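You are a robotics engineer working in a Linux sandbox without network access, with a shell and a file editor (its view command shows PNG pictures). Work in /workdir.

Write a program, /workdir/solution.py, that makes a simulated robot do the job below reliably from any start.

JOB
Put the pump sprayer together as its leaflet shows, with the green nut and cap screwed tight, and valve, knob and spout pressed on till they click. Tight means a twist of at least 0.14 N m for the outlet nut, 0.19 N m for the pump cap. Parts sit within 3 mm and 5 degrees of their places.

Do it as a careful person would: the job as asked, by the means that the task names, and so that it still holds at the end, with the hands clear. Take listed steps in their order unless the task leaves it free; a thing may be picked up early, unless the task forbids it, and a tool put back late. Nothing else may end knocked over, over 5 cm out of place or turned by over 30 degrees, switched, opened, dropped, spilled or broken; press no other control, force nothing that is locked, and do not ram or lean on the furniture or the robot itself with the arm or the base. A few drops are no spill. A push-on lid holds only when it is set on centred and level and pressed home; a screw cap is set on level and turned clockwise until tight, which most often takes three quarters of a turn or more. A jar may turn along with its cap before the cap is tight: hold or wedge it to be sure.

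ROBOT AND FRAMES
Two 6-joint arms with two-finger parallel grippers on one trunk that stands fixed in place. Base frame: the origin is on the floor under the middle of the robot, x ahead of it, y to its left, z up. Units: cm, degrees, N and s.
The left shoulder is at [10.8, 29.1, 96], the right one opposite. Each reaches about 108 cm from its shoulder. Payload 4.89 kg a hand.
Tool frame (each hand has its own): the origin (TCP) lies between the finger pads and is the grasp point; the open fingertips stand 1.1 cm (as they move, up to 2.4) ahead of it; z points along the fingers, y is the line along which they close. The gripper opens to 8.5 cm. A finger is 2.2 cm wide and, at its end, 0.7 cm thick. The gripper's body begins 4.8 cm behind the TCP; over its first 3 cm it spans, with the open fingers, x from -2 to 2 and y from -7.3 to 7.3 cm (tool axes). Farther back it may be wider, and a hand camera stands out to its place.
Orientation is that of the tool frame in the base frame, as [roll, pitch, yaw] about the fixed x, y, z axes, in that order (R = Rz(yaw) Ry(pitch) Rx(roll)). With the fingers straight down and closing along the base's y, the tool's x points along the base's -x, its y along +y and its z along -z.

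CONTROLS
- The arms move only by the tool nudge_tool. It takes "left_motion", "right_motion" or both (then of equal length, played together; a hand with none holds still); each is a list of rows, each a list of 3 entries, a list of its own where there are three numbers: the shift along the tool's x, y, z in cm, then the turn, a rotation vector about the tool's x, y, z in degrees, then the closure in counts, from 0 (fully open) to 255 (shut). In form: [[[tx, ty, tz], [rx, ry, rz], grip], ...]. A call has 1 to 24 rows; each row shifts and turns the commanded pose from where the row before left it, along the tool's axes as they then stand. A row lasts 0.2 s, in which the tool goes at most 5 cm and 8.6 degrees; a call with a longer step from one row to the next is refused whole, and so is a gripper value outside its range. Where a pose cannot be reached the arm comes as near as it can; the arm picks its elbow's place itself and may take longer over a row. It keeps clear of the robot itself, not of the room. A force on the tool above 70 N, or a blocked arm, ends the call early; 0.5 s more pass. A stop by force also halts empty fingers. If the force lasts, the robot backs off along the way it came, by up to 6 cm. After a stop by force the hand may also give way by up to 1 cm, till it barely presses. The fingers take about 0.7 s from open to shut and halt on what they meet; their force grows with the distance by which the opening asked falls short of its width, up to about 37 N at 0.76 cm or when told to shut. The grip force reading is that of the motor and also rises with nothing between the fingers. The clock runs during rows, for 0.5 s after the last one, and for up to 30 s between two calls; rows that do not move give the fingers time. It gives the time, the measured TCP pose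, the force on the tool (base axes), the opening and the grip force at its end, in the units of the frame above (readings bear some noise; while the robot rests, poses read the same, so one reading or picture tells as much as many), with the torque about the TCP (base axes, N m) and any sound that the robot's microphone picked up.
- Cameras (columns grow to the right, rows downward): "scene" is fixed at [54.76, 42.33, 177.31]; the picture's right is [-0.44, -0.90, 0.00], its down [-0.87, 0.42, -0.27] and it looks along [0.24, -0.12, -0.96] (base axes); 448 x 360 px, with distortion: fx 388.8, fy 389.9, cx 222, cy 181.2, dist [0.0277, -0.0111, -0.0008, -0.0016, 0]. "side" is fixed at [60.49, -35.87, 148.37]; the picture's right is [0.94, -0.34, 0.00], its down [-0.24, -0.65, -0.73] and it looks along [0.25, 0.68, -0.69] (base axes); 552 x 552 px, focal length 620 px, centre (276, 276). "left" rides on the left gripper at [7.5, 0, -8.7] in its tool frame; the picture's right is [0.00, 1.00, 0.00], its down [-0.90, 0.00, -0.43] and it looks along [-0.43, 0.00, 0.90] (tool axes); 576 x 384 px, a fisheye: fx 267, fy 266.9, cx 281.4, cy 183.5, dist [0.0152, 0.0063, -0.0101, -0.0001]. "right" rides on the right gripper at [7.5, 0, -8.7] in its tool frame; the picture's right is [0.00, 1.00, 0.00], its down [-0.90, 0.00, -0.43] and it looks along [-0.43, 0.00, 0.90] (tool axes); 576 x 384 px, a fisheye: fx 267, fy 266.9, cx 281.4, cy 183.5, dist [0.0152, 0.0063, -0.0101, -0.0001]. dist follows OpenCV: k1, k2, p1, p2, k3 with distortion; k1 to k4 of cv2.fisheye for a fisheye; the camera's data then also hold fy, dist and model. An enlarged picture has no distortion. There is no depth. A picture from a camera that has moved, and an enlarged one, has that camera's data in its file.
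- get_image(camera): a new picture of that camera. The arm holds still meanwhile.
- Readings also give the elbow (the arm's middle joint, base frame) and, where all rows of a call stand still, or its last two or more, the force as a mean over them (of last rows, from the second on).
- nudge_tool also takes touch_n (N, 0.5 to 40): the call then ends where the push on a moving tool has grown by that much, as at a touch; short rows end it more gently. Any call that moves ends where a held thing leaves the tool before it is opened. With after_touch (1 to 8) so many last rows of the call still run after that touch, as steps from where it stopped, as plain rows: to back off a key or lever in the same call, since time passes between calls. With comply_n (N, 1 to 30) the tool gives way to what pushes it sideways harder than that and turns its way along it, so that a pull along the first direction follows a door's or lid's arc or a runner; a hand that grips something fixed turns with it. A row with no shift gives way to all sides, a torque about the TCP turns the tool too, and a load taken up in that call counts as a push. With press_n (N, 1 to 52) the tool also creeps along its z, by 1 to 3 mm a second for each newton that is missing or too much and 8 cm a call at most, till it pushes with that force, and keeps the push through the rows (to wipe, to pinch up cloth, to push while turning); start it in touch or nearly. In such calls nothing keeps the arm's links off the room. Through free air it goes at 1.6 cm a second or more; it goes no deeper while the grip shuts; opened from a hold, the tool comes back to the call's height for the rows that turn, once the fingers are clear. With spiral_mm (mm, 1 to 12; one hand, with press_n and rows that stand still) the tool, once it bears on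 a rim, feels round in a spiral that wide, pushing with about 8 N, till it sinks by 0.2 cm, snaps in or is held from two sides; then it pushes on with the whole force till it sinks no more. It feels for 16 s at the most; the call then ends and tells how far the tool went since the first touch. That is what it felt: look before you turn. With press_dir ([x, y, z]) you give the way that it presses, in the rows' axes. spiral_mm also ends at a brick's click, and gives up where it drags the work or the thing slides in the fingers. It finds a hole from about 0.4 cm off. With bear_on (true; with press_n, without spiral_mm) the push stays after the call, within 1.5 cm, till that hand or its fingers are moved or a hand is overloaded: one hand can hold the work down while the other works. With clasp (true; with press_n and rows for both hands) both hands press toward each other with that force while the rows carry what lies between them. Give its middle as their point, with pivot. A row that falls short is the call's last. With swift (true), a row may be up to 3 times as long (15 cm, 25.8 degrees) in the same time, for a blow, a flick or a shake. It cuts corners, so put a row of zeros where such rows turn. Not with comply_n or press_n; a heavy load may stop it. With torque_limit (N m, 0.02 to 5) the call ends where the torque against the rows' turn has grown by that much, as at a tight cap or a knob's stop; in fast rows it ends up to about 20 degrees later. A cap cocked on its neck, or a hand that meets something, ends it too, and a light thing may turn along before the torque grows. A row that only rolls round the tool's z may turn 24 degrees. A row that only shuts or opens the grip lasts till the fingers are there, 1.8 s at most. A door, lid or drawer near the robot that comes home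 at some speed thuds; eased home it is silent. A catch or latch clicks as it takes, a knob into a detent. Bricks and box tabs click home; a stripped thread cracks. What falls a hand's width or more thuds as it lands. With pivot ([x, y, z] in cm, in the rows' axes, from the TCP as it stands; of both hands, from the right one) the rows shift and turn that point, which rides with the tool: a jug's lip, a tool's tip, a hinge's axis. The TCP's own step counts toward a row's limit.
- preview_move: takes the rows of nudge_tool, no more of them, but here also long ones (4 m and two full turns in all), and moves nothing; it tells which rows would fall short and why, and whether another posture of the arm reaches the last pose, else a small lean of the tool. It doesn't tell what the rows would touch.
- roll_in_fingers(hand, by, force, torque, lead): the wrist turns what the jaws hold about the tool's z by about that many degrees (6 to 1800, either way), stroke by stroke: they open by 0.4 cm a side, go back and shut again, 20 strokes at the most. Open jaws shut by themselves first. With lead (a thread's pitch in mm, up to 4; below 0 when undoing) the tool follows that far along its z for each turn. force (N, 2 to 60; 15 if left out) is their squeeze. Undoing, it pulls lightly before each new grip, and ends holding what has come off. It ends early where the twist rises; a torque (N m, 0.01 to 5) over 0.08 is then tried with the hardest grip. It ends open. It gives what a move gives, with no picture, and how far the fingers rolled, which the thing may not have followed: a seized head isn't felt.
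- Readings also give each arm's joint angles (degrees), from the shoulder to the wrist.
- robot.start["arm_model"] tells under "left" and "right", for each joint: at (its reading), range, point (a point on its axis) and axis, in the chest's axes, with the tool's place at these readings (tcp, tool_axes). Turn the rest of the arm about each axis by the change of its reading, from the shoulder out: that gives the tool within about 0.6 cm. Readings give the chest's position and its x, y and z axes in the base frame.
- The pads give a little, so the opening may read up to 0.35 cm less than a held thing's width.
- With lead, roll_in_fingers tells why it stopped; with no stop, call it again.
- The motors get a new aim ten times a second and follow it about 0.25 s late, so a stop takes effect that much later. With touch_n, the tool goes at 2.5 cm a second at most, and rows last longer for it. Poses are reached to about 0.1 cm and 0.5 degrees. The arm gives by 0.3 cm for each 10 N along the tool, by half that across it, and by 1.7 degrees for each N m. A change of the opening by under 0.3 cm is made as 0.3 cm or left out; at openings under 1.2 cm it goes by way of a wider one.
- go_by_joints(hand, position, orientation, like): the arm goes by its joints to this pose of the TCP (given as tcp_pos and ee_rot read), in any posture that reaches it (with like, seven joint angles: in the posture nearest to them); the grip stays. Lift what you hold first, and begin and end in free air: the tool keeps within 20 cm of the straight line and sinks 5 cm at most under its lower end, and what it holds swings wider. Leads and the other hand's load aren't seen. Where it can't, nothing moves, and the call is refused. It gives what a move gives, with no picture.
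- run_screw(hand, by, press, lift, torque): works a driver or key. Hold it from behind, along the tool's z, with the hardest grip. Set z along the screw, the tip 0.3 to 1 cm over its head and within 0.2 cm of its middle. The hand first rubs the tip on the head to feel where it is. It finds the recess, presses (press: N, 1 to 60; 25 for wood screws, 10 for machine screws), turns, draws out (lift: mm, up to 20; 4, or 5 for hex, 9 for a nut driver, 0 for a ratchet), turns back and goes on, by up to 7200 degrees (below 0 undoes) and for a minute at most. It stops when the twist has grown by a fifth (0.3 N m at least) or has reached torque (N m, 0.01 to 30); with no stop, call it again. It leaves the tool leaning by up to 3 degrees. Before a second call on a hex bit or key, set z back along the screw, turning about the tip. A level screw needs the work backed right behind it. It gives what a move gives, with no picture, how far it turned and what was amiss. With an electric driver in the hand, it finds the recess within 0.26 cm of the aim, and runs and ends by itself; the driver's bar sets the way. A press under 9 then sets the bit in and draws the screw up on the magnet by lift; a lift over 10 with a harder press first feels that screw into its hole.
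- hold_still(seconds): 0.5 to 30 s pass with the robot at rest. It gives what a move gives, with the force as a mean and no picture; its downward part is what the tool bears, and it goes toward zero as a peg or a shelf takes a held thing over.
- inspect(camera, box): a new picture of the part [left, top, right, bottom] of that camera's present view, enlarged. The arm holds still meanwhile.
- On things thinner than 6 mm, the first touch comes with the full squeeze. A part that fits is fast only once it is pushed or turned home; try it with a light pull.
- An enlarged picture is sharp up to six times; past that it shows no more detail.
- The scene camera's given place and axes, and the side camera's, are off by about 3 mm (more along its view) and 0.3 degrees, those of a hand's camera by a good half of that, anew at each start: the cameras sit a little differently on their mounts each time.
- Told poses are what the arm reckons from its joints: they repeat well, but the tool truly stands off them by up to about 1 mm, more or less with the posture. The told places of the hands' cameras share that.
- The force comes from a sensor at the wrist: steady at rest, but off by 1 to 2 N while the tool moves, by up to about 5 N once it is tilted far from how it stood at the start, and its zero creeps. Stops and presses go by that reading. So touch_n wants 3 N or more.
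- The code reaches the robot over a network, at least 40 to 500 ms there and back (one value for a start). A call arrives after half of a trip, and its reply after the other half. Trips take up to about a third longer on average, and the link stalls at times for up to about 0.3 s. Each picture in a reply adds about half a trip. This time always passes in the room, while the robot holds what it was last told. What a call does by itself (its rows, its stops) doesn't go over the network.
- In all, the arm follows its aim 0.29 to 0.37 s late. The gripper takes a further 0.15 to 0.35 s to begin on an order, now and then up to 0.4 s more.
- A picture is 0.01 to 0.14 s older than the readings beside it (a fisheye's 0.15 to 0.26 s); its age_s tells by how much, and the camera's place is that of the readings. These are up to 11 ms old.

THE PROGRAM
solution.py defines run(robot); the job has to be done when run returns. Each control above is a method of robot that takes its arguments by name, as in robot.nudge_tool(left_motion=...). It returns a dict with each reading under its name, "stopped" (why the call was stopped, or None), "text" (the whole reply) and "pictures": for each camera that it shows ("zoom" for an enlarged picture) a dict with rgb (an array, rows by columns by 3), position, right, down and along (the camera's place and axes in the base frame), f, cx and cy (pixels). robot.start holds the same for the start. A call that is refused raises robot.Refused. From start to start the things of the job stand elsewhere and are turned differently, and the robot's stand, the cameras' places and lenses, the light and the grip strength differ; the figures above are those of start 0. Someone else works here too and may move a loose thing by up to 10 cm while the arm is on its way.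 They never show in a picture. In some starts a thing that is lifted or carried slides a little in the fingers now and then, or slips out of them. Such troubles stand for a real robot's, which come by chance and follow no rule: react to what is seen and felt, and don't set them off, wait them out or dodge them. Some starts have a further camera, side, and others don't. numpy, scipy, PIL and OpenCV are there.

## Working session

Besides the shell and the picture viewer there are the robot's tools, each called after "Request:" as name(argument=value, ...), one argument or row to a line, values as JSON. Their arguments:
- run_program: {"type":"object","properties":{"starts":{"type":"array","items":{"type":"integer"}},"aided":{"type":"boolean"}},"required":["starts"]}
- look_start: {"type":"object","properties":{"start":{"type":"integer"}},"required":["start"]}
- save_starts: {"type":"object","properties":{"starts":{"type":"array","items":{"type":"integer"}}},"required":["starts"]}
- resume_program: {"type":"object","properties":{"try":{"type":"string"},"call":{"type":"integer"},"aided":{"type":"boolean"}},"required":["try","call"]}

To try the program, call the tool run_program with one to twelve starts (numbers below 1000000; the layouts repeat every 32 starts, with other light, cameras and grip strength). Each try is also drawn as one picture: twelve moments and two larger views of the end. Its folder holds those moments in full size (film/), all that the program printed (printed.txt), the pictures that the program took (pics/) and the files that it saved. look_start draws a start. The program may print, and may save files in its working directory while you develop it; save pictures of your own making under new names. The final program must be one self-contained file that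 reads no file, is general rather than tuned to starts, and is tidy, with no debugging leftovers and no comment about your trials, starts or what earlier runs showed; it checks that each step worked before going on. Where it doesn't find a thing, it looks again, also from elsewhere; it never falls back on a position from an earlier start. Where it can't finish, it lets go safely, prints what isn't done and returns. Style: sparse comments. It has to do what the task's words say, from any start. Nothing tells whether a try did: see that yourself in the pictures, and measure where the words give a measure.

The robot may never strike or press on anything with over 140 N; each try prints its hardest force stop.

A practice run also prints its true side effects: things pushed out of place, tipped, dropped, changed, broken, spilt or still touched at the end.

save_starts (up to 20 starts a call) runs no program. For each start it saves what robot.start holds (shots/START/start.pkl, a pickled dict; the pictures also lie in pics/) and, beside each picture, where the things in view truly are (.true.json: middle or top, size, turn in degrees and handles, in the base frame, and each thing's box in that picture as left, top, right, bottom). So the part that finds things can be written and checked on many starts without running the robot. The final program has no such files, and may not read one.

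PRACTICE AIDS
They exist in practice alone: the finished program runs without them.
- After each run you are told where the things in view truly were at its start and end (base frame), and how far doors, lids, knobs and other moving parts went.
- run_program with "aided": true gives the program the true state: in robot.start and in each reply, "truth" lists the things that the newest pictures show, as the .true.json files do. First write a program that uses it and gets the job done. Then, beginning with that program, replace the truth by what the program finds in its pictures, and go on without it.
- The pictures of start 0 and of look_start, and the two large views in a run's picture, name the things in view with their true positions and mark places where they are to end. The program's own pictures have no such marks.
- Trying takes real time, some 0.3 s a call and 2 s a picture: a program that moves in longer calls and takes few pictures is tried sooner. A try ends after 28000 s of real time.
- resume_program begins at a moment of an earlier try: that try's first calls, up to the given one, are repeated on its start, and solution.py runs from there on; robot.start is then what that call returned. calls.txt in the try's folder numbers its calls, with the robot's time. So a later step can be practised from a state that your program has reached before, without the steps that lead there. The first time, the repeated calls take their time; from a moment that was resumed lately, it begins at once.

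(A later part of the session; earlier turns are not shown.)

```bash
cd /workdir && grep -n "fell_in\|touch_top\|push_home" src/*.py && diff -r tmp/src_074 src
```

```text
src/09_steps.py:45:                if name not in scene.riders('tank') and not self.fell_in(name):
src/09_steps.py:50:                    self.push_home(name)
src/09_steps.py:68:    def fell_in(self, name):
src/09_steps.py:79:                self.touch_top(name, 0.0)
src/09_steps.py:235:    def touch_top(self, name, gap):
src/09_steps.py:241:    def push_home(self, name):
src/09_steps.py:244:        self.touch_top(name, PRESS_GAPS[name])
diff -r tmp/src_074/09_steps.py src/09_steps.py
26,27c26,27
< # the fingers on either side of the tank's neck, just over the ring's place
< ASTRIDE = Grip(4.6, 11.5, 0, (0,))
---
> # the fingers on either side of the tank's neck, and on either side of the ring
> ASTRIDE, ACROSS = Grip(4.6, 11.5, 0, (0,)), Grip(6.6, 0.4, 0.15, (0,))
43,45c43,45
<                 if name == 'ring' and self.hangs_on_neck():
<                     self.ease_down()
<                 elif name not in scene.riders('tank') and not self.fell_in(name):
---
>                 if name == 'ring' and name in scene.loose():
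>                     self.free_ring()
>                 if name not in scene.riders('tank') and not self.fell_in(name):
73c73
<         try:
---
>         with suppress(Trouble):
75,82c75,102
<         except Trouble:
<             return False
<         return True
< 
<     def hangs_on_neck(self):
<         scene = self.scene
<         neck = apply(scene.poses['tank'], (0, 0, 12))
<         return 'ring' in scene.loose() and norm(scene.middle('ring') - neck) < 1.1
---
>             return True
>         if name == 'tube':
>             with suppress(Trouble):
>                 self.verify(name, place.loose)
>                 self.touch_top(name, 0.0)
>                 self.hand.check(self.hand.arm.lift(STAND_OFF))
>         return name in scene.seats
> 
>     def free_ring(self):
>         """A ring that hangs askew on the neck is pushed down. One that lies round the valve
>         or the nut is propped on the neck's rim, where its wall can be taken."""
>         hand, arm, scene = self.hand, self.hand.arm, self.scene
>         tank, ring, middle = scene.poses['tank'], scene.poses['ring'], scene.middle('ring')
>         posts = [apply(tank @ boss, 10.8 * Z) for boss in (VALVE_BOSS, OUTLET)]
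>         post = min(posts, key=lambda post: norm(post - middle))
>         if norm(middle - apply(tank, 12 * Z)) < 1.1:
>             self.reach_for_ring(ASTRIDE, tank, ring[:3, 2])
>         elif norm(middle - post) < 1.1:
>             inward = 1.35 * level(heading(tank[:3, 3] - post))
>             self.reach_for_ring(ACROSS, shift(*middle[:2], TABLE_Z + 10.4), np.cross(inward, Z))
>             arm.set_gap(0)
>             hand.check(arm.lift(2.75, 0.45, touch_n=6))
>             arm.slide(shift((post + inward - middle) * [1, 1, 0]) @ arm.aim, 0.45, touch_n=3)
>             arm.lift(-0.15)
>             arm.set_gap(ACROSS.width)
>         else:
>             return
>         hand.check(arm.lift(STAND_OFF))
84,85c104,105
<     def ease_down(self):
<         """Pushes a ring that hangs askew on the neck down, a fingertip on its high side."""
---
>     def reach_for_ring(self, grip, pose, way):
>         """Lowers the fingers to a grip on the tank, or till they touch, lined up that way."""
87,89c107,109
<         tank, slope = scene.poses['tank'], unit(scene.poses['ring'][:3, 2] * [1, 1, 0])
<         tools = pinches(ASTRIDE, 0, tank)
<         tool = hand.cheapest(tools, ASTRIDE.width, 'ring', 3 * np.abs(tools[:, :3, 0] @ slope)).tool
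---
>         tank, tools = scene.poses['tank'], pinches(grip, 0, pose)
>         askew = np.abs(tools[:, :3, 0] @ unit(way * [1, 1, 0]))
>         tool = hand.cheapest(tools, grip.width, 'ring', 3 * askew).tool
93c113
<         arm.set_gap(ASTRIDE.width)
---
>         arm.set_gap(grip.width)
100d119
<         hand.check(arm.lift(STAND_OFF))
216,218c235,236
<     def push_home(self, name):
<         """Presses on a part's top with the fingertips till it clicks."""
<         arm, gap = self.hand.arm, PRESS_GAPS[name]
---
>     def touch_top(self, name, gap):
>         """Comes down on a part that is loose in its place, with the fingertips that far apart."""
221c239,244
<         arm.lift(-3.2, 0.45, touch_n=4)
---
>         self.hand.arm.lift(-3.2, 0.45, touch_n=4)
> 
>     def push_home(self, name):
>         """Presses on a part's top till it clicks."""
>         arm = self.hand.arm
>         self.touch_top(name, PRESS_GAPS[name])
```

```bash
cd /workdir && cat src/09_steps.py
```

```text
# ---------------------------------------------------------------- the steps

# Heights over the tank's foot of a part's foot: where it meets what takes it, where the
# hand lets it go, and where it ends.
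Place = namedtuple('Place', 'axis mouth loose home')
PLACES = {
    'tube': Place(OUTLET, 12.0, 1.9, 1.2),
    'nut': Place(OUTLET, 13.0, 11.35, 10.72),
    'valve': Place(VALVE_BOSS, 12.0, 10.95, 10.8),
    'ring': Place(HOME, 13.0, 12.85, 10.4),
    'barrel': Place(HOME, 13.0, 4.8, 3.95),
    'plunger': Place(HOME, 13.9, 5.2, 4.8),
    'cap': Place(HOME, 18.5, 12.05, 11.25),
    'knob': Place(HOME, 18.5, 17.2, 17.1),
    'spout': Place(OUTLET @ turn(Z, 180), 14.7, 13.5, 13.4),
}
# The twists at which a part is snug and tight. To run it down, and to tighten it: the height
# of the fingertips on it, and the push that keeps the tank from turning along.
Thread = namedtuple('Thread', 'pitch snug tight grasps pushes')
THREADS = {'nut': Thread(0.32, 0.11, 0.14, (2.5, 2.5), (22, 28)),
           'cap': Thread(0.35, 0.125, 0.19, (2.5, 1.75), (12, 16))}
# the opening of the fingertips that press on a part's top; they spare the spout's button
PRESS_GAPS = {'valve': 0.0, 'knob': 0.0, 'spout': 1.3}
# the fingers on either side of the tank's neck, and on either side of the ring
ASTRIDE, ACROSS = Grip(4.6, 11.5, 0, (0,)), Grip(6.6, 0.4, 0.15, (0,))


def on_tank(name, height):
    return PLACES[name].axis @ shift(0, 0, height)


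class Job(Bench):
    """Mounts one part after another."""

    def mount(self, name):
        scene, arm, place = self.scene, self.hand.arm, PLACES[name]
        arm.clicked, self.hand.misses, self.cleared = False, [], []
        for attempt in range(9):
            self.is_retry = attempt > 0
            try:
                if name == 'ring' and name in scene.loose():
                    self.free_ring()
                if name not in scene.riders('tank') and not self.fell_in(name):
                    self.bring(name)
                if name in THREADS:
                    self.screw(name)
                elif name in PRESS_GAPS and not arm.clicked:
                    self.push_home(name)
                return self.verify(name, place.home, is_fast=name in THREADS or arm.clicked)
            except (Trouble, self.robot.Refused) as trouble:
                if attempt == 8:
                    raise
                print(f'{name}: {trouble}; trying again')
                self.leave_in_place(name)
                self.free_hand()

    def leave_in_place(self, name):
        """Lets go of a part that is well on its way in: the tank could hang on it."""
        hand, place = self.hand, PLACES[name]
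        foot = apply(inv(self.scene.poses['tank'] @ place.axis), hand.foot)
        if hand.held == name and norm(foot[:2]) < 0.5 and foot[2] < (place.loose + place.mouth) / 2:
            with suppress(Trouble):
                hand.let_go()
            self.scene.lose(name, hand.foot)

    def fell_in(self, name):
        """Whether a part that was lost over the tank has come down in its place."""
        scene, place = self.scene, PLACES[name]
        if name in scene.poses or norm(scene.whereabouts(name) - scene.poses['tank'][:3, 3]) > 9:
            return False
        with suppress(Trouble):
            self.verify(name, place.loose if name in THREADS else place.home)
            return True
        if name == 'tube':
            with suppress(Trouble):
                self.verify(name, place.loose)
                self.touch_top(name, 0.0)
                self.hand.check(self.hand.arm.lift(STAND_OFF))
        return name in scene.seats

    def free_ring(self):
        """A ring that hangs askew on the neck is pushed down. One that lies round the valve
        or the nut is propped on the neck's rim, where its wall can be taken."""
        hand, arm, scene = self.hand, self.hand.arm, self.scene
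        tank, ring, middle = scene.poses['tank'], scene.poses['ring'], scene.middle('ring')
        posts = [apply(tank @ boss, 10.8 * Z) for boss in (VALVE_BOSS, OUTLET)]
        post = min(posts, key=lambda post: norm(post - middle))
        if norm(middle - apply(tank, 12 * Z)) < 1.1:
            self.reach_for_ring(ASTRIDE, tank, ring[:3, 2])
        elif norm(middle - post) < 1.1:
            inward = 1.35 * level(heading(tank[:3, 3] - post))
            self.reach_for_ring(ACROSS, shift(*middle[:2], TABLE_Z + 10.4), np.cross(inward, Z))
            arm.set_gap(0)
            hand.check(arm.lift(2.75, 0.45, touch_n=6))
            arm.slide(shift((post + inward - middle) * [1, 1, 0]) @ arm.aim, 0.45, touch_n=3)
            arm.lift(-0.15)
            arm.set_gap(ACROSS.width)
        else:
            return
        hand.check(arm.lift(STAND_OFF))

    def reach_for_ring(self, grip, pose, way):
        """Lowers the fingers to a grip on the tank, or till they touch, lined up that way."""
        hand, arm, scene = self.hand, self.hand.arm, self.scene
        tank, tools = scene.poses['tank'], pinches(grip, 0, pose)
        askew = np.abs(tools[:, :3, 0] @ unit(way * [1, 1, 0]))
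        tool = hand.cheapest(tools, grip.width, 'ring', 3 * askew).tool
        scene.lose('ring', tank[:3, 3])
        if tool is None:
            raise Trouble('there is no room for the fingers at the ring')
        arm.set_gap(grip.width)
        hand.travel(shift(0, 0, STAND_OFF) @ tool)
        if not self.sight('tank') or not near(scene.poses['tank'], tank, 0.8, 8):
            raise Trouble('the tank is not where it was')
        tool = scene.poses['tank'] @ inv(tank) @ tool
        hand.check(arm.slide(shift(0, 0, 3) @ tool))
        arm.slide(tool, 0.45, touch_n=8)

    def bring(self, name):
        """Sets a part in its place, and presses it on if it is one that clicks."""
        hand, arm, place = self.hand, self.hand.arm, PLACES[name]
        goals = Goals('tank', on_tank(name, place.loose)[None], np.zeros(1))
        self.fetch(name, goals)
        arm.clicked = False
        self.insert(goals, place.mouth - place.loose)
        if name == 'spout':
            self.aim_nozzle()
        for force in (14, 21, 27):
            if name in PRESS_GAPS and not arm.clicked:
                arm.press(force)
        arm.ease()
        hand.let_go()
        self.scene.seat(name, 'tank', on_tank(name, place.loose if name in THREADS else place.home))

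    def aim_nozzle(self):
        hand, scene = self.hand, self.scene
        for _ in range(3):
            view = hand.view_of('spout', 'tank')
            is_seen = hand.see_hold(view, (0, -5, 5, -10, 10, -16, 16))
            if not is_seen or not self.sight('tank', view):
                return
            goal = scene.poses['tank'] @ PLACES['spout'].axis
            error = rotation_between(scene.poses['spout'], goal)[2]
            if abs(error) < 1.2:
                return
            hand.check(hand.arm.slide(turn(Z, error, hand.foot) @ hand.arm.aim))

    def stroke(self, name, tips, gap, opening):
        """The start and length of the longest free turn about a part, fingertips at that height."""
        hand = self.hand
        point = (self.scene.poses['tank'] @ on_tank(name, tips + fingertip(gap)))[:3, 3]
        upright = frame(point, -Z, X)
        tools = np.array([hand.arm.rolled(upright, roll) for roll in range(-150, 151, 5)])
        shut, opened = (hand.room(tools, width, (name,)) > 0 for width in (gap, opening))
        effort = hand.effort(tools)
        strokes = [(j - i - effort[i], i, j)
                   for i, j in itertools.combinations(np.flatnonzero(opened), 2) if shut[i:j].all()]
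        if not strokes:
            raise Trouble(f'there is no room for the fingers at the {name}')
        _, i, j = max(strokes)
        return tools[i], 5 * (j - i)

    def come_over(self, name, tips, gap, opening):
        """Brings the hand 2 cm over the start of a stroke; gives that start and the length."""
        hand, scene = self.hand, self.scene
        hand.arm.set_gap(opening)
        for _ in range(5):
            tank = scene.poses['tank']
            tool, span = self.stroke(name, tips, gap, opening)
            hand.travel(shift(0, 0, 2) @ tool)
            if not self.sight('tank'):
                self.find('tank')
            elif near(scene.poses['tank'], tank, 0.8, 8):
                tool = scene.poses['tank'] @ inv(tank) @ tool
                hand.check(hand.arm.slide(shift(0, 0, 2) @ tool))
                return tool, span
        raise Trouble('the tank cannot be made out')

    def screw(self, name):
        """Runs a part down its thread stroke by stroke, and tightens it."""
        hand, arm, thread = self.hand, self.hand.arm, THREADS[name]
        width, is_snug, more = MOUNTING_GRIPS[name][0].width, False, 0
        for _ in range(20):
            foot = self.scene.seats[name][1][2, 3]
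            tool, span = self.come_over(name, foot + thread.grasps[is_snug], width, width + 0.7)
            hand.check(arm.slide(tool, 0.45, touch_n=5))
            zero = arm.read('torque')[2]
            arm.set_gap(0)
            if abs(arm.gap - width + 0.1) > 0.5:
                hand.let_go(width)
                self.verify(name, foot)
                continue
            height = arm.pose[2, 3]
            if is_snug:
                went, torque = self.tighten(thread, min(span, 40), zero, thread.pushes[1] + more)
            else:
                went, torque = self.run_down(thread, span, zero)
            has_slid = arm.pose[2, 3] < height - 0.3
            arm.ease()
            arm.set_gap(width + 0.7)
            hand.check(arm.lift(2))
            foot = max(PLACES[name].home, foot - thread.pitch * went / 360)
            self.scene.seat(name, 'tank', on_tank(name, foot))
            if torque > (1.15 if more else 1.35) * thread.tight:
                return
            if is_snug and torque > thread.snug:
                more = np.clip(more + (-2.5 if has_slid else 4), -4, 16)
            is_snug = int(torque >= thread.snug)
        raise Trouble(f'the {name} does not get tight')

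    def run_down(self, thread, span, zero):
        arm, went = self.hand.arm, 0
        arm.press(thread.pushes[0])
        while went < span - 4:
            limit = max(0.03, thread.snug - arm.read('torque')[2] + zero)
            step, stopped = arm.wind(min(33, span - went), thread.pushes[0], torque_limit=limit)
            went += step
            if stopped or arm.read('torque')[2] - zero > thread.snug - 0.02:
                return went, thread.snug
        return went, 0.0

    def tighten(self, thread, span, zero, push):
        """Turns by small steps till the twist is ample or rises no more; gives turn and twist."""
        arm, torques = self.hand.arm, [0.0, 0.0]
        arm.press(push)
        while 5 * (len(torques) - 1) <= span and torques[-1] < thread.tight + 0.1:
            arm.wind(5, push)
            torques.append(arm.read('torque')[2] - zero)
            if 1.35 * thread.tight < max(torques) < max(torques[:-2]) + 0.015:
                break
        return 5 * (len(torques) - 2), max(torques)

    def touch_top(self, name, gap):
        """Comes down on a part that is loose in its place, with the fingertips that far apart."""
        top = PLACES[name].loose + SHAPES[name].corners[:, 2].max()
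        self.come_over(name, top + 0.3, gap, gap)
        self.hand.arm.lift(-3.2, 0.45, touch_n=4)

    def push_home(self, name):
        """Presses on a part's top till it clicks."""
        arm = self.hand.arm
        self.touch_top(name, PRESS_GAPS[name])
        for force in (25, 35, 45):
            if not arm.clicked:
                arm.press(force)
        arm.ease()
        self.hand.check(arm.lift(STAND_OFF))
        if not arm.clicked:
            self.verify(name, PLACES[name].loose)
            raise Trouble(f'the {name} does not click')

    def verify(self, name, height, is_fast=False):
        """Makes sure that a part is seen in its place; if not, a loose one counts as lost."""
        hand, scene = self.hand, self.scene
        play, least = 0.2 if name == 'ring' else 0.04, 0.3 if is_fast else 0.58
        for roll in (None, 0, -100, 100):
            scene.seats.pop(name, None)
            scene.put(name, scene.poses['tank'] @ on_tank(name, height))
            if roll is not None:
                with suppress(NoWay):
                    hand.travel(hand.viewpoint(scene.whereabouts(name) + 15 * Z, (11, 16), roll))
            view = hand.view_of('tank', name)
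            is_seen = self.sight('tank', view)
            scene.seat(name, 'tank', on_tank(name, height))
            if not is_seen:
                if roll is not None:
                    self.find('tank')
                continue
            scene.screen(view, name)
            seat, slack = scene.poses[name], (play, play, 0.2, 1, 1, 5)
            fit = best_of(refine([view], SHAPES[name], seat @ turn(Z, yaw), slack, reach=0.2 + play)
                          for yaw in ((0, -6, 6) if name == 'spout' else (0,)))
            if fit.score > least and near(fit.pose, seat, 0.26 + play, 5):
                return
        if not is_fast:
            scene.lose(name, scene.middle(name))
        raise Trouble(f'the {name} is not seen in its place')

    def stand_clear(self):
        if self.hand:
            self.free_hand()
            self.hand.travel(self.hand.arm.tuck())


def run(robot):
    job, left = Job(robot), list(PARTS)
    try:
        job.prepare()
        while left:
            job.mount(left[0])
            print(f'The {left.pop(0)} is in place.')
    except Exception as trouble:
        print(f'Not mounted: {", ".join(left)}. The reason: {trouble}.')
    try:
        job.stand_clear()
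    except Exception as trouble:
        print(f'The hand may not be clear: {trouble}.')
```

```bash
cd /workdir && cat src/08_job.py && cat runs/074_start414/printed.txt | head -60
```

```text
# ---------------------------------------------------------------- fetching

STEEP, SIDEWAYS, ANY = range(0, 51, 5), range(45, 136, 15), [*range(0, 60, 5), *range(60, 136, 15)]
MOUNTING_GRIPS = {
    'tube': [Grip(1.7, 11.3, 0.6, STEEP), Grip(1.7, 10.7, 0.1, (35, 40, 45, 50))],
    'nut': [Grip(2.46, 3.2, 0.7, (0,))],
    'valve': [Grip(2.5, 1.2, 0.7, (0,))],
    'ring': [Grip(0.9, 0.6, 0.27, (0,), aside=2.33)],
    'barrel': [Grip(4.08, 9.5, 0.7, STEEP)],
    'plunger': [Grip(1.2, 12.3, 0.8, STEEP), Grip(1.2, 11.3, -0.2, (35, 40, 45, 50))],
    'cap': [Grip(5.18, 2.6, 0.6, (0,))],
    'knob': [Grip(4.18, 2.15, 0.9, (0,))],
    'spout': [Grip(2.08, 2.6, 0.9, (0,), (0, 180)),
              Grip(2.08, 2.6, 0.9, (0,), (15, 165, 195, 345))],
}
TURNING_GRIPS = {
    'tube': [Grip(1.7, 11.3, 0.6, ANY), Grip(1.7, 10.7, 0.1, (35, 45, 60, 75)),
             Grip(1.0, 11.3, -0.42, (90,), roll=90)],
    'nut': [Grip(2.9, 1.5, 1.0, ANY, give=0.8), Grip(3.96, 1.98, 0.9, (90,), roll=90)],
    'valve': [Grip(2.5, 1.2, 0.9, ANY, give=0.8), Grip(3.2, 1.6, 0.8, (90,), roll=90)],
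    'ring': [Grip(0.9, 0.6, 0.4, (0, 10, 20), aside=2.33),
             Grip(0.8, 1.7, 1.1, (30, 45, 55), aside=2.4)],
    'barrel': [Grip(3.04, 6.0, 1.0, (55, *SIDEWAYS)), Grip(4.08, 9.5, 0.7, STEEP),
               Grip(0.9, 9.45, -1.52, (90,), roll=90)],
    'plunger': [Grip(1.2, 7.0, 0.6, SIDEWAYS, give=0.9), Grip(1.2, 12.3, 0.8, ANY),
                Grip(1.85, 0.92, -0.62, (90,), roll=90)],
    'cap': [Grip(5.18, 1.7, 0.9, ANY), Grip(3.1, 1.55, -0.5, (90,), roll=90)],
    'knob': [Grip(4.18, 2.15, 0.9, ANY), Grip(3.0, 1.5, 0.5, (90,), roll=90),
             Grip(2.76, 0.5, 0.5, (135,))],
    'spout': [Grip(2.08, 0.67, -0.54, (45,), (90, 270)), Grip(2.08, 1.05, 0.6, (75, 90), (90, 270)),
              Grip(2.08, 2.2, 0, (125, 135, 145), (90, 270))],
}
# to turn the spout while it stands in its rest
REST_GRIPS = [Grip(2.08, 2.9, 0.3, (0, 25, 45), (0, 180))]
# to slide the tank, at the top of its handle
HANDLE, HANDLE_GRIP = shift(8.4, 0, 0), Grip(2.3, 8.1, 0.9, range(-40, 41, 10), (0, 180))
THINGS = ('tank', 'block', 'rest', 'cap', 'knob', 'ring', 'nut', 'valve', 'barrel', 'spout')
# in place of goals: a part is only moved into the open
ANYWHERE = ()
Choice = namedtuple('Choice', 'plan places is_exact')
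PATIENCE = 4000


class Bench:
    """Finds the things on the table, and fetches the parts."""

    def __init__(self, robot):
        self.robot, self.scene = robot, Scene()
        self.arms = [Arm(robot, side) for side in ('left', 'right')]
        self.overhead = Overhead(robot, self.arms)
        self.hand, self.is_retry = None, False
        self.cleared, self.reserved = [], Shape()

    def overviews(self):
        """Views of the whole table: from above, and from the hands if that shows no tank."""
        for swing in (0, 25, -15):
            for arm in self.arms:
                arm.follow(arm.glide(arm.aim, arm.tuck(swing)))
            view = self.overhead.view()
            yield self.overhead, view
        target = view.on_plane(view.size / 2, TABLE_Z)
        for arm in self.arms:
            if 'tank' not in self.scene.poses:
                camera = HandCamera(self.robot, arm)
                arm.follow(arm.glide(arm.aim, arm.peer(target)))
                view = camera.view(target + circle(60, 0))
                arm.follow(arm.glide(arm.aim, arm.tuck()))
                yield camera, view

    def survey(self):
        for tries, (camera, view) in enumerate(self.overviews()):
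            if 'tank' not in self.scene.poses:
                self.scene = scene = Scene()
                if not scene.find_table(view):
                    continue
                camera.white = camera.white * scene.balance(view)
            for name in THINGS:
                if name not in scene.poses:
                    fit = scene.search(view, name, any_way=name == 'spout' or tries > 0)
                    if fit.score > SURE:
                        scene.discover(name, fit.pose)
            if all(name in scene.poses for name in THINGS):
                break
        if 'tank' not in scene.poses:
            raise Lost('the tank is not to be found')
        arm = min(self.arms, key=lambda arm: norm(arm.base - scene.middle('tank')))
        self.hand = Hand(self.robot, arm, scene)

    def prepare(self):
        self.survey()
        for attempt in range(4):
            try:
                self.hand.calibrate()
                break
            except Trouble:
                if attempt == 3:
                    raise
                self.find('tank')
        self.find_lost(THINGS)

    def find_lost(self, names):
        for name in names:
            if name not in self.scene.poses:
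                self.find(name)

    def look_around(self, last):
        """Views from here, over a thing's last place, from above, and of each part of the table."""
        hand = self.hand
        spots = sorted(self.scene.table_points(19, 14), key=lambda spot: norm(spot - last))
        yield hand.camera.view(last + circle(14, 0))
        for spot in (last, None, *spots):
            with suppress(NoWay):
                if spot is None:
                    hand.travel(hand.arm.tuck())
                    yield self.overhead.view()
                else:
                    hand.travel(hand.viewpoint(spot, [20]))
                    yield hand.camera.view(spot + circle(16, 0))

    def find(self, name):
        """Looks for a thing that isn't where it was, from one place after another."""
        scene, last = self.scene, self.scene.whereabouts(name)
        if name in PARTS and name not in scene.seats:
            scene.lose(name, last)
            holder, seat = HOLDERS.get(name, (None, None))
            if holder in scene.poses and norm(((scene.poses[holder] @ seat)[:3, 3] - last)[:2]) < 5:
                scene.seat(name, holder, seat)
        base, leads, best = scene.base(name), [], NO_FIT
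        for view in self.look_around(last):
            if base:
                fit = scene.search(view, base)
                if fit.score > SURE:
                    scene.put(base, fit.pose)
                    if self.sight(name, view):
                        return
            fit = scene.search(view, name, any_way=True)
            best = best_of([best, fit])
            if name in PARTS and fit.score > 0.3:
                lead, fit = apply(fit.pose, SHAPES[name].middle), NO_FIT
                if all(norm(lead - old) > 2 for old in leads):
                    leads.append(lead)
                    views = self.hand.views_around(name, lead, SHAPES[name].extent + 3)
                    fit = scene.examine(views, name, lead)
            if fit.score > (FAIR if name in PARTS else SURE):
                return scene.discover(name, fit.pose)
        if best.score < SURE:
            raise Lost(f'the {name} is not to be found')
        scene.discover(name, best.pose)

    def sight(self, name, view=None, least=SURE):
        """Measures a thing's pose from where the hand is; tells whether it was there."""
        scene = self.scene
        view = view or self.hand.view_of(name)
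        is_seated = name in scene.seats and self.sight(scene.base(name), view)
        scene.screen(view, name)
        pose, best = scene.poses[name], NO_FIT
        stands, middle = abs(pose[2, 2]) > 0.99, scene.middle(name)
        is_round = stands and name not in ('tank', 'block', 'spout')
        loose = (0.05, 0.5, 0.5) if name in PARTS else (0.01, 0.01, 0.01)
        stages = ((0, -5, 5), 0.15 if is_seated else 1.2, 0), (AROUND, 3.5, 0.05)
        for yaws, spread, doubt in stages:
            guesses = [turn(Z, yaw, pose[:3, 3] if stands else middle) @ pose
                       for yaw in ((0,) if is_round else yaws)]
            fit = locate([view], scene.whole(name), guesses, spread,
                         (spread, spread, *loose, 0.01 if is_round else 7))
            if fit.score and name == 'tank' and not near(fit.pose, pose, 99, 60):
                fit = Fit(fit.pose, fit.score - 0.1)
            if fit.score - doubt > best.score:
                best = fit
            if best.score > CLEAR and near(best.pose, pose, 1.0, 6):
                break
        if best.score <= least:
            return False
        if is_seated:
            base, seat = scene.seats[name]
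            scene.seat(name, base, seat @ turn(Z, rotation_between(pose, best.pose)[2]))
        scene.put(name, right_way_round([view], name, best).pose)
        return True

    def study(self, name):
        """Takes a close look at a part and at the loose parts right beside it."""
        scene, missing = self.scene, []
        middle = scene.middle(name)
        group = [part for part in scene.loose() if norm(scene.middle(part) - middle) < 7]
        sizes = [norm(scene.middle(part) - middle) + SHAPES[part].extent for part in group]
        views = self.hand.views_around(name, middle, max(sizes) + 2) if group else []
        for part in sorted(group, key=lambda part: -scene.middle(part)[2]):
            fit = scene.examine(views, part, scene.middle(part))
            if fit.score > FAIR:
                scene.put(part, fit.pose)
            else:
                missing.append(part)
        for part in missing:
            self.find(part)

    def free_spots(self, name):
        """Open spots of the table within easy reach; a long part may have to be turned to fit."""
        scene = self.scene
        spots = scene.table_points(3, 9)
        free = scene.shape(skip=('table', name)).gap(spots + Z) - min(SHAPES[name].extent, 3)
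        reach = norm((spots - self.hand.arm.base)[:, :2], axis=1)
        cost = (np.abs(reach - 66) / 15 + 4 * ramp(reach, 86, 96) + 4 * ramp(free, 9, 0) ** 2
                + norm(spots - scene.middle(name), axis=1) / 40)
        if name in self.cleared:
            cost += 8 * ramp(self.reserved.gap(spots + 2 * SHAPES[name].extent * Z), 12, 3)
        chosen = []
        for i in np.argsort(cost):
            if free[i] > 2 and all(norm(spots[i] - spot) > 5 for spot in chosen):
                chosen.append(spots[i])
        return [spot * [1, 1, 0] + 0.45 * Z for spot in chosen[:6]]

    def crowding(self, name, pose):
        """A cost for setting a part down, so turned and at that spot, close to other things."""
        pose = shift(0, 0, TABLE_Z - SHAPES[name].lowest(pose)) @ pose
        return 2 * CRAMPED * ramp(self.scene.spacing(name, pose), 3, 0) ** 3

    def places(self, name, lying, goals=None):
        """Where a part can stand, or lie, so that it is easy to take it on from there."""
        hand, scene = self.hand, self.scene
        if name == 'spout' and not lying:
            return self.places_in_rest(goals)
        poses, grip = [resting(name, HOME)], MOUNTING_GRIPS[name][0]._replace(slants=(0,))
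        if lying:
            poses = [resting(name, pose) for pose in on_side(name, [90], 30)]
            grip = MOUNTING_GRIPS[name][1] if name in HOLES else TURNING_GRIPS[name][0]
            grip = grip._replace(slants=(45,))
        spots = self.free_spots(name)
        poses = np.reshape([shift(spot) @ pose for spot in spots for pose in poses], (-1, 4, 4))
        costs = np.array([hand.plan(name, pose, grasps(name, pose, [grip])).cost
                          + self.crowding(name, pose) for pose in poses])
        able = costs < CRAMPED
        return Goals('table', inv(scene.poses['table']) @ poses[able], costs[able])

    def places_in_rest(self, goals):
        """The spout's turns in its rest; it may swing a little as it is let go."""
        costs, seats = [], shift(0, 0, 1.0) @ spins(AROUND[::2])
        for pose in self.scene.poses['rest'] @ seats:
            plans = (self.hand.plan('spout', pose, grasps('spout', pose, grips), aim)
                     for grips, aim in ((MOUNTING_GRIPS['spout'], goals), (REST_GRIPS, None)))
            costs.append(min(next(plans).cost, next(plans).cost + 6, CRAMPED))
        costs = np.mean([np.roll(costs, k) for k in (-2, -1, 0, 1, 2)], axis=0)
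        return Goals('rest', shift(0, 0, 0.85) @ seats, (costs - costs.min()) / 1.5)

    def choose(self, name, goals):
        """The best way to take a part: on to its goals, or else to places where it is regripped."""
        scene, base = self.scene, self.scene.base(name)
        part, rise = scene.poses[name], self.rise(name)

        def option(choices, places, is_exact=True):
            return Choice(self.hand.plan(name, part, choices, places, rise), places, is_exact)

        def total(choice):
            detour = 3 * (choice.places is not goals) + CLUMSY * (choice.places is ANYWHERE)
            return choice.plan.cost + detour

        options = [option(grasps(name, part, MOUNTING_GRIPS[name] if goals else ()), goals)]
        grips, stops = REST_GRIPS if base == 'rest' else TURNING_GRIPS[name], []
        for lying in [False] * (name not in HOLES) + [True] * (name in LYING):
            if options[-1].plan.cost > CRAMPED:
                stops.append(self.places(name, lying, goals))
                options.append(option(grasps(name, part, grips), stops[-1]))
        if options[-1].plan.cost > CRAMPED and not base:
            options += [option(clamps(name, part), places, False) for places in (*stops, ANYWHERE)]
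        plan, places, is_exact = min(options, key=total)
        plan = plan._replace(cost=plan.cost + CRAMPED * scene.is_covered(name))
        return Choice(plan, places, is_exact)

    def plan_without(self, parts, name, goals):
        """The plan to take a part if those others weren't there."""
        poses = {part: self.scene.poses.pop(part) for part in parts}
        plan = self.choose(name, goals).plan
        self.scene.poses.update(poses)
        return plan

    def make_room(self, name, goals, cost):
        """Moves a later part or the tank, if that beats taking a part at that cost."""
        scene, best, least = self.scene, None, cost
        later = [part for part in PARTS[PARTS.index(name) + 1:]
                 if goals and part in scene.poses and self.cleared.count(part) < 2]
        ideal = self.plan_without(later, name, goals)
        if ideal.cost > CRAMPED and self.slide_tank(name, goals, ideal.cost, later):
            return True
        if goals:
            self.reserved = Shape().rod(SHAPES[name].extent + 3, 0, 12, shift(scene.middle(name)))
        if goals and ideal.tool is not None:
            self.reserved.add(self.hand.arm.shape(ideal.tool))
        gaps = {part: self.reserved.gap(apply(scene.poses[part], SHAPES[part].skin(1.0))).min()
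                for part in later}
        for part in sorted((part for part in later if gaps[part] < 8), key=gaps.get)[:3]:
            total = min(self.plan_without([part], name, goals).cost, HOPELESS + 4 * gaps[part])
            if total < least and (total < CRAMPED or gaps[part] < 4):
                total += self.choose(part, None).plan.cost
                if total < least:
                    best, least = part, total
        if least > CRAMPED > ideal.cost and self.slide_tank(name, goals, least):
            return True
        if best:
            self.cleared.append(best)
            self.set_down(self.pick_up(best))
        return bool(best)

    def slide_tank(self, name, goals, cost, ignored=()):
        """Slides the tank away from a part, if that beats taking the part at that cost."""
        hand, arm, scene, best = self.hand, self.hand.arm, self.scene, None
        if scene.is_on_tank(name):
            return False
        tank, gap = scene.poses['tank'], HANDLE_GRIP.width + LEEWAY
        skin = apply(tank, SHAPES['tank'].skin(1.5))
        others = ('table', 'tank', *scene.riders('tank'))
        tools = np.concatenate([pinches(HANDLE_GRIP, slant, tank @ HANDLE)
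                                for slant in HANDLE_GRIP.slants])
        tools = tools[hand.room(tools, gap) > 0]
        away = heading(tank[:3, 3] - scene.middle(name))
        for length, bearing in itertools.product((4.5, 9), range(-80, 81, 20)):
            move = length * level(away + bearing)
            room = scene.clearance(skin + np.linspace(0, move, 8)[:, None], skip=others).min(1)
            if room[1:].min() > min(room[0], 0.5) and scene.inside(skin + move).min() > 1:
                scene.put('tank', shift(move) @ tank)
                extra = awkward(tools) + arm.strain(tools)
                end = hand.cheapest(shift(move) @ tools, gap, None, extra)
                total = end.cost + length
                if total < cost:
                    total += self.plan_without(ignored, name, goals).cost
                scene.put('tank', tank)
                if total < cost:
                    cost, best = total, (shift(-move) @ end.tool, move)
        if not best:
            return False
        tool, move = best
        arm.set_gap(gap)
        hand.travel(tool @ shift(0, 0, -STAND_OFF))
        self.sight('tank')
        tool = scene.poses['tank'] @ inv(tank) @ tool
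        hand.check(arm.slide(tool, 0.5, touch_n=5))
        arm.set_gap(0)
        arm.slide(shift(move) @ arm.aim, 1.0, touch_n=15)
        scene.put('tank', shift((arm.pose - tool)[:3, 3] * [1, 1, 0]) @ scene.poses['tank'])
        hand.let_go(HANDLE_GRIP.width)
        return True

    def rise(self, name):
        """How far a part has to be lifted to come free."""
        stands = angle(self.scene.poses[name][:3, 2], Z) < 20
        return 7.5 if stands and name in HOLES else 5.5 if self.scene.is_on_tank(name) else 2.5

    def pick_up(self, name, goals=None):
        """Takes a part; gives its goals, or the places where it has to be set down first."""
        hand, scene, is_studied = self.hand, self.scene, False
        is_doubtful = name not in scene.poses or self.is_retry
        self.find_lost(PARTS)
        for _ in range(9):
            if hand.arm.reading['t'] > PATIENCE:
                raise Lost('the job takes too long')
            if is_doubtful and not is_studied:
                self.study(name)
            is_studied = is_doubtful
            plan, places, is_exact = self.choose(name, goals)
            if plan.cost > CLUMSY and not is_studied:
                is_doubtful = True
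                continue
            if plan.cost > CLUMSY and self.make_room(name, goals, plan.cost):
                is_studied = is_doubtful = False
                continue
            if plan.tool is None:
                raise Trouble(f'there is no room to take the {name}')
            hand.arm.set_gap(plan.width + LEEWAY)
            hand.travel(plan.tool @ shift(0, 0, -STAND_OFF))
            before = scene.poses[name]
            if name in scene.seats and not self.sight(name):
                self.find(name)
                continue
            if name not in scene.seats and not is_studied and not self.sight(name, least=CLEAR):
                is_doubtful = True
                continue
            tool = scene.poses[name] @ inv(before) @ plan.tool
            cost = hand.cheapest(tool[None], plan.width + LEEWAY, name, rise=self.rise(name)).cost
            if near(tool, plan.tool, 1.5, 10) and cost < plan.cost + 3:
                hand.take(name, plan._replace(tool=tool), self.rise(name), is_exact)
                return places
        raise Trouble(f'the {name} cannot be made out')

    def hover(self, goals, height):
        """Holds the part over the best of the goals, and gives that goal's place."""
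        hand, scene, name, base = self.hand, self.scene, self.hand.held, goals.base
        is_known = base not in FACES
        for _ in range(5):
            tool = hand.best_put(name, goals, hand.hold, hand.width, height).tool
            if tool is None:
                raise Trouble(f'there is no room to put the {name} there')
            goal = inv(scene.poses[base]) @ tool @ hand.hold
            hand.travel(shift(0, 0, height) @ tool)
            view = hand.view_of(name, base) if base in FACES else hand.view_of(name)
            if not hand.see_hold(view) and base in FACES:
                raise Trouble(f'the {name} cannot be made out in the fingers')
            if not is_known and not self.sight(base, view):
                hand.check(hand.arm.slide(hand.arm.aim @ shift(0, 0, -STAND_OFF)))
                if not self.sight(base):
                    self.find(base)
                    hand.travel(hand.viewpoint(scene.middle(base) + 5 * Z, (14, 20)))
                    is_known = self.sight(base)
                    continue
            goal = scene.poses[base] @ goal
            if near(goal @ inv(hand.hold), tool, 2.5, 5):
                hand.check(hand.arm.slide(shift(0, 0, height) @ goal @ inv(hand.hold)))
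                return goal[:3, 3]
        raise Trouble(f'the {name} cannot be lined up')

    def insert(self, goals, mouth):
        """Lowers the held part past a mouth that far over its goal; on a rim, it tries around."""
        hand, scene, base = self.hand, self.scene, goals.base
        bottom = (scene.poses[base] @ goals.poses[0])[2, 3]
        top = scene.highest([base, *scene.riders(base)]) - bottom
        for attempt in range(8):
            goal = self.hover(goals, (mouth if attempt else top) + 1.5)
            aside = (0.13 + 0.02 * attempt) * level(137 * attempt) * (attempt > 1)
            hand.centre_over(goal + aside + (mouth + 0.4) * Z)
            load = hand.load()
            for _ in range(2):
                left = hand.lower(hand.foot[2] - goal[2] + 0.5) - goal[2]
                if left < min(0.6 * mouth, 0.4):
                    return
                if left > mouth - 0.4 and not hand.arm.clicked:
                    break
                if hand.has_caught(load):
                    return
                hand.centre_over(goal + (left + 0.3) * Z)
            hand.check(hand.arm.lift(goal[2] + mouth + 1.5 - hand.foot[2]))
        raise Trouble(f'the {hand.held} does not go in')

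    def set_down(self, places):
        hand, scene, name = self.hand, self.scene, self.hand.held
        if places is ANYWHERE:
            self.lay_aside()
        elif places.base == 'rest':
            self.insert(places, 0.55)
            hand.let_go()
            yaw = heading((inv(scene.poses['rest']) @ scene.poses[name])[:3, 0])
            scene.seat(name, 'rest', standing(0, 0, yaw, 1.0))
        else:
            self.hover(places._replace(poses=shift(0, 0, 0.45) @ places.poses), 1.4)
            hand.lower(3.6)
            hand.let_go()
            scene.put(name, settled(name, scene.poses[name]))

    def fetch(self, name, goals):
        for _ in range(6):
            places = self.pick_up(name, goals)
            if places is goals:
                return
            self.set_down(places)
        raise Trouble(f'the {name} cannot be taken the right way')

    def free_hand(self):
        """Sets down whatever is held, as well as that can be done, and lifts the hand."""
        hand, arm, name = self.hand, self.hand.arm, self.hand.held
        for lying in (False, True, None) if name else ():
            with suppress(Trouble):
                if lying is None:
                    self.lay_aside()
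                elif name in LYING if lying else name not in HOLES:
                    self.set_down(self.places(name, lying))
            if not hand.held:
                return
        arm.ease()
        arm.set_gap(max(arm.gap, hand.width) + LEEWAY)
        hand.held = None
        arm.slide(arm.aim @ shift(0, 0, -STAND_OFF), 2.0)

    def lay_aside(self):
        """Lowers the held part, however it is held, till it meets a free spot of the table."""
        hand, name = self.hand, self.hand.held
        size = 2 * SHAPES[name].extent
        opening = min(size, FULL_GAP - LEEWAY)
        turned = spins(AROUND[::6]) @ pose_of((0, 0, TABLE_Z + size / 2 + 2), hand.arm.aim[:3, :3])
        tools = np.concatenate([shift(spot) @ turned for spot in self.free_spots(name)])
        extra = np.array([self.crowding(name, tool @ hand.hold) for tool in tools])
        extra += 5 * ramp(norm((tools - hand.arm.aim)[:, :2, 3], axis=1), 9, 4)
        tool = hand.cheapest(tools, opening + LEEWAY, name, extra).tool
        hand.travel(shift(0, 0, size / 2) @ (tools[0] if tool is None else tool))
        hand.lower(size + 2)
        hand.let_go(opening)
        self.scene.lose(name, hand.arm.pose[:3, 3])
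tube: the tube is not seen in its place; trying again
tube: the tube was missed; trying again
tube: the tube cannot be made out in the fingers; trying again
The tube is in place.
The nut is in place.
The valve is in place.
The ring is in place.
The barrel is in place.
The plunger is in place.
The cap is in place.
The knob is in place.
The spout is in place.
```

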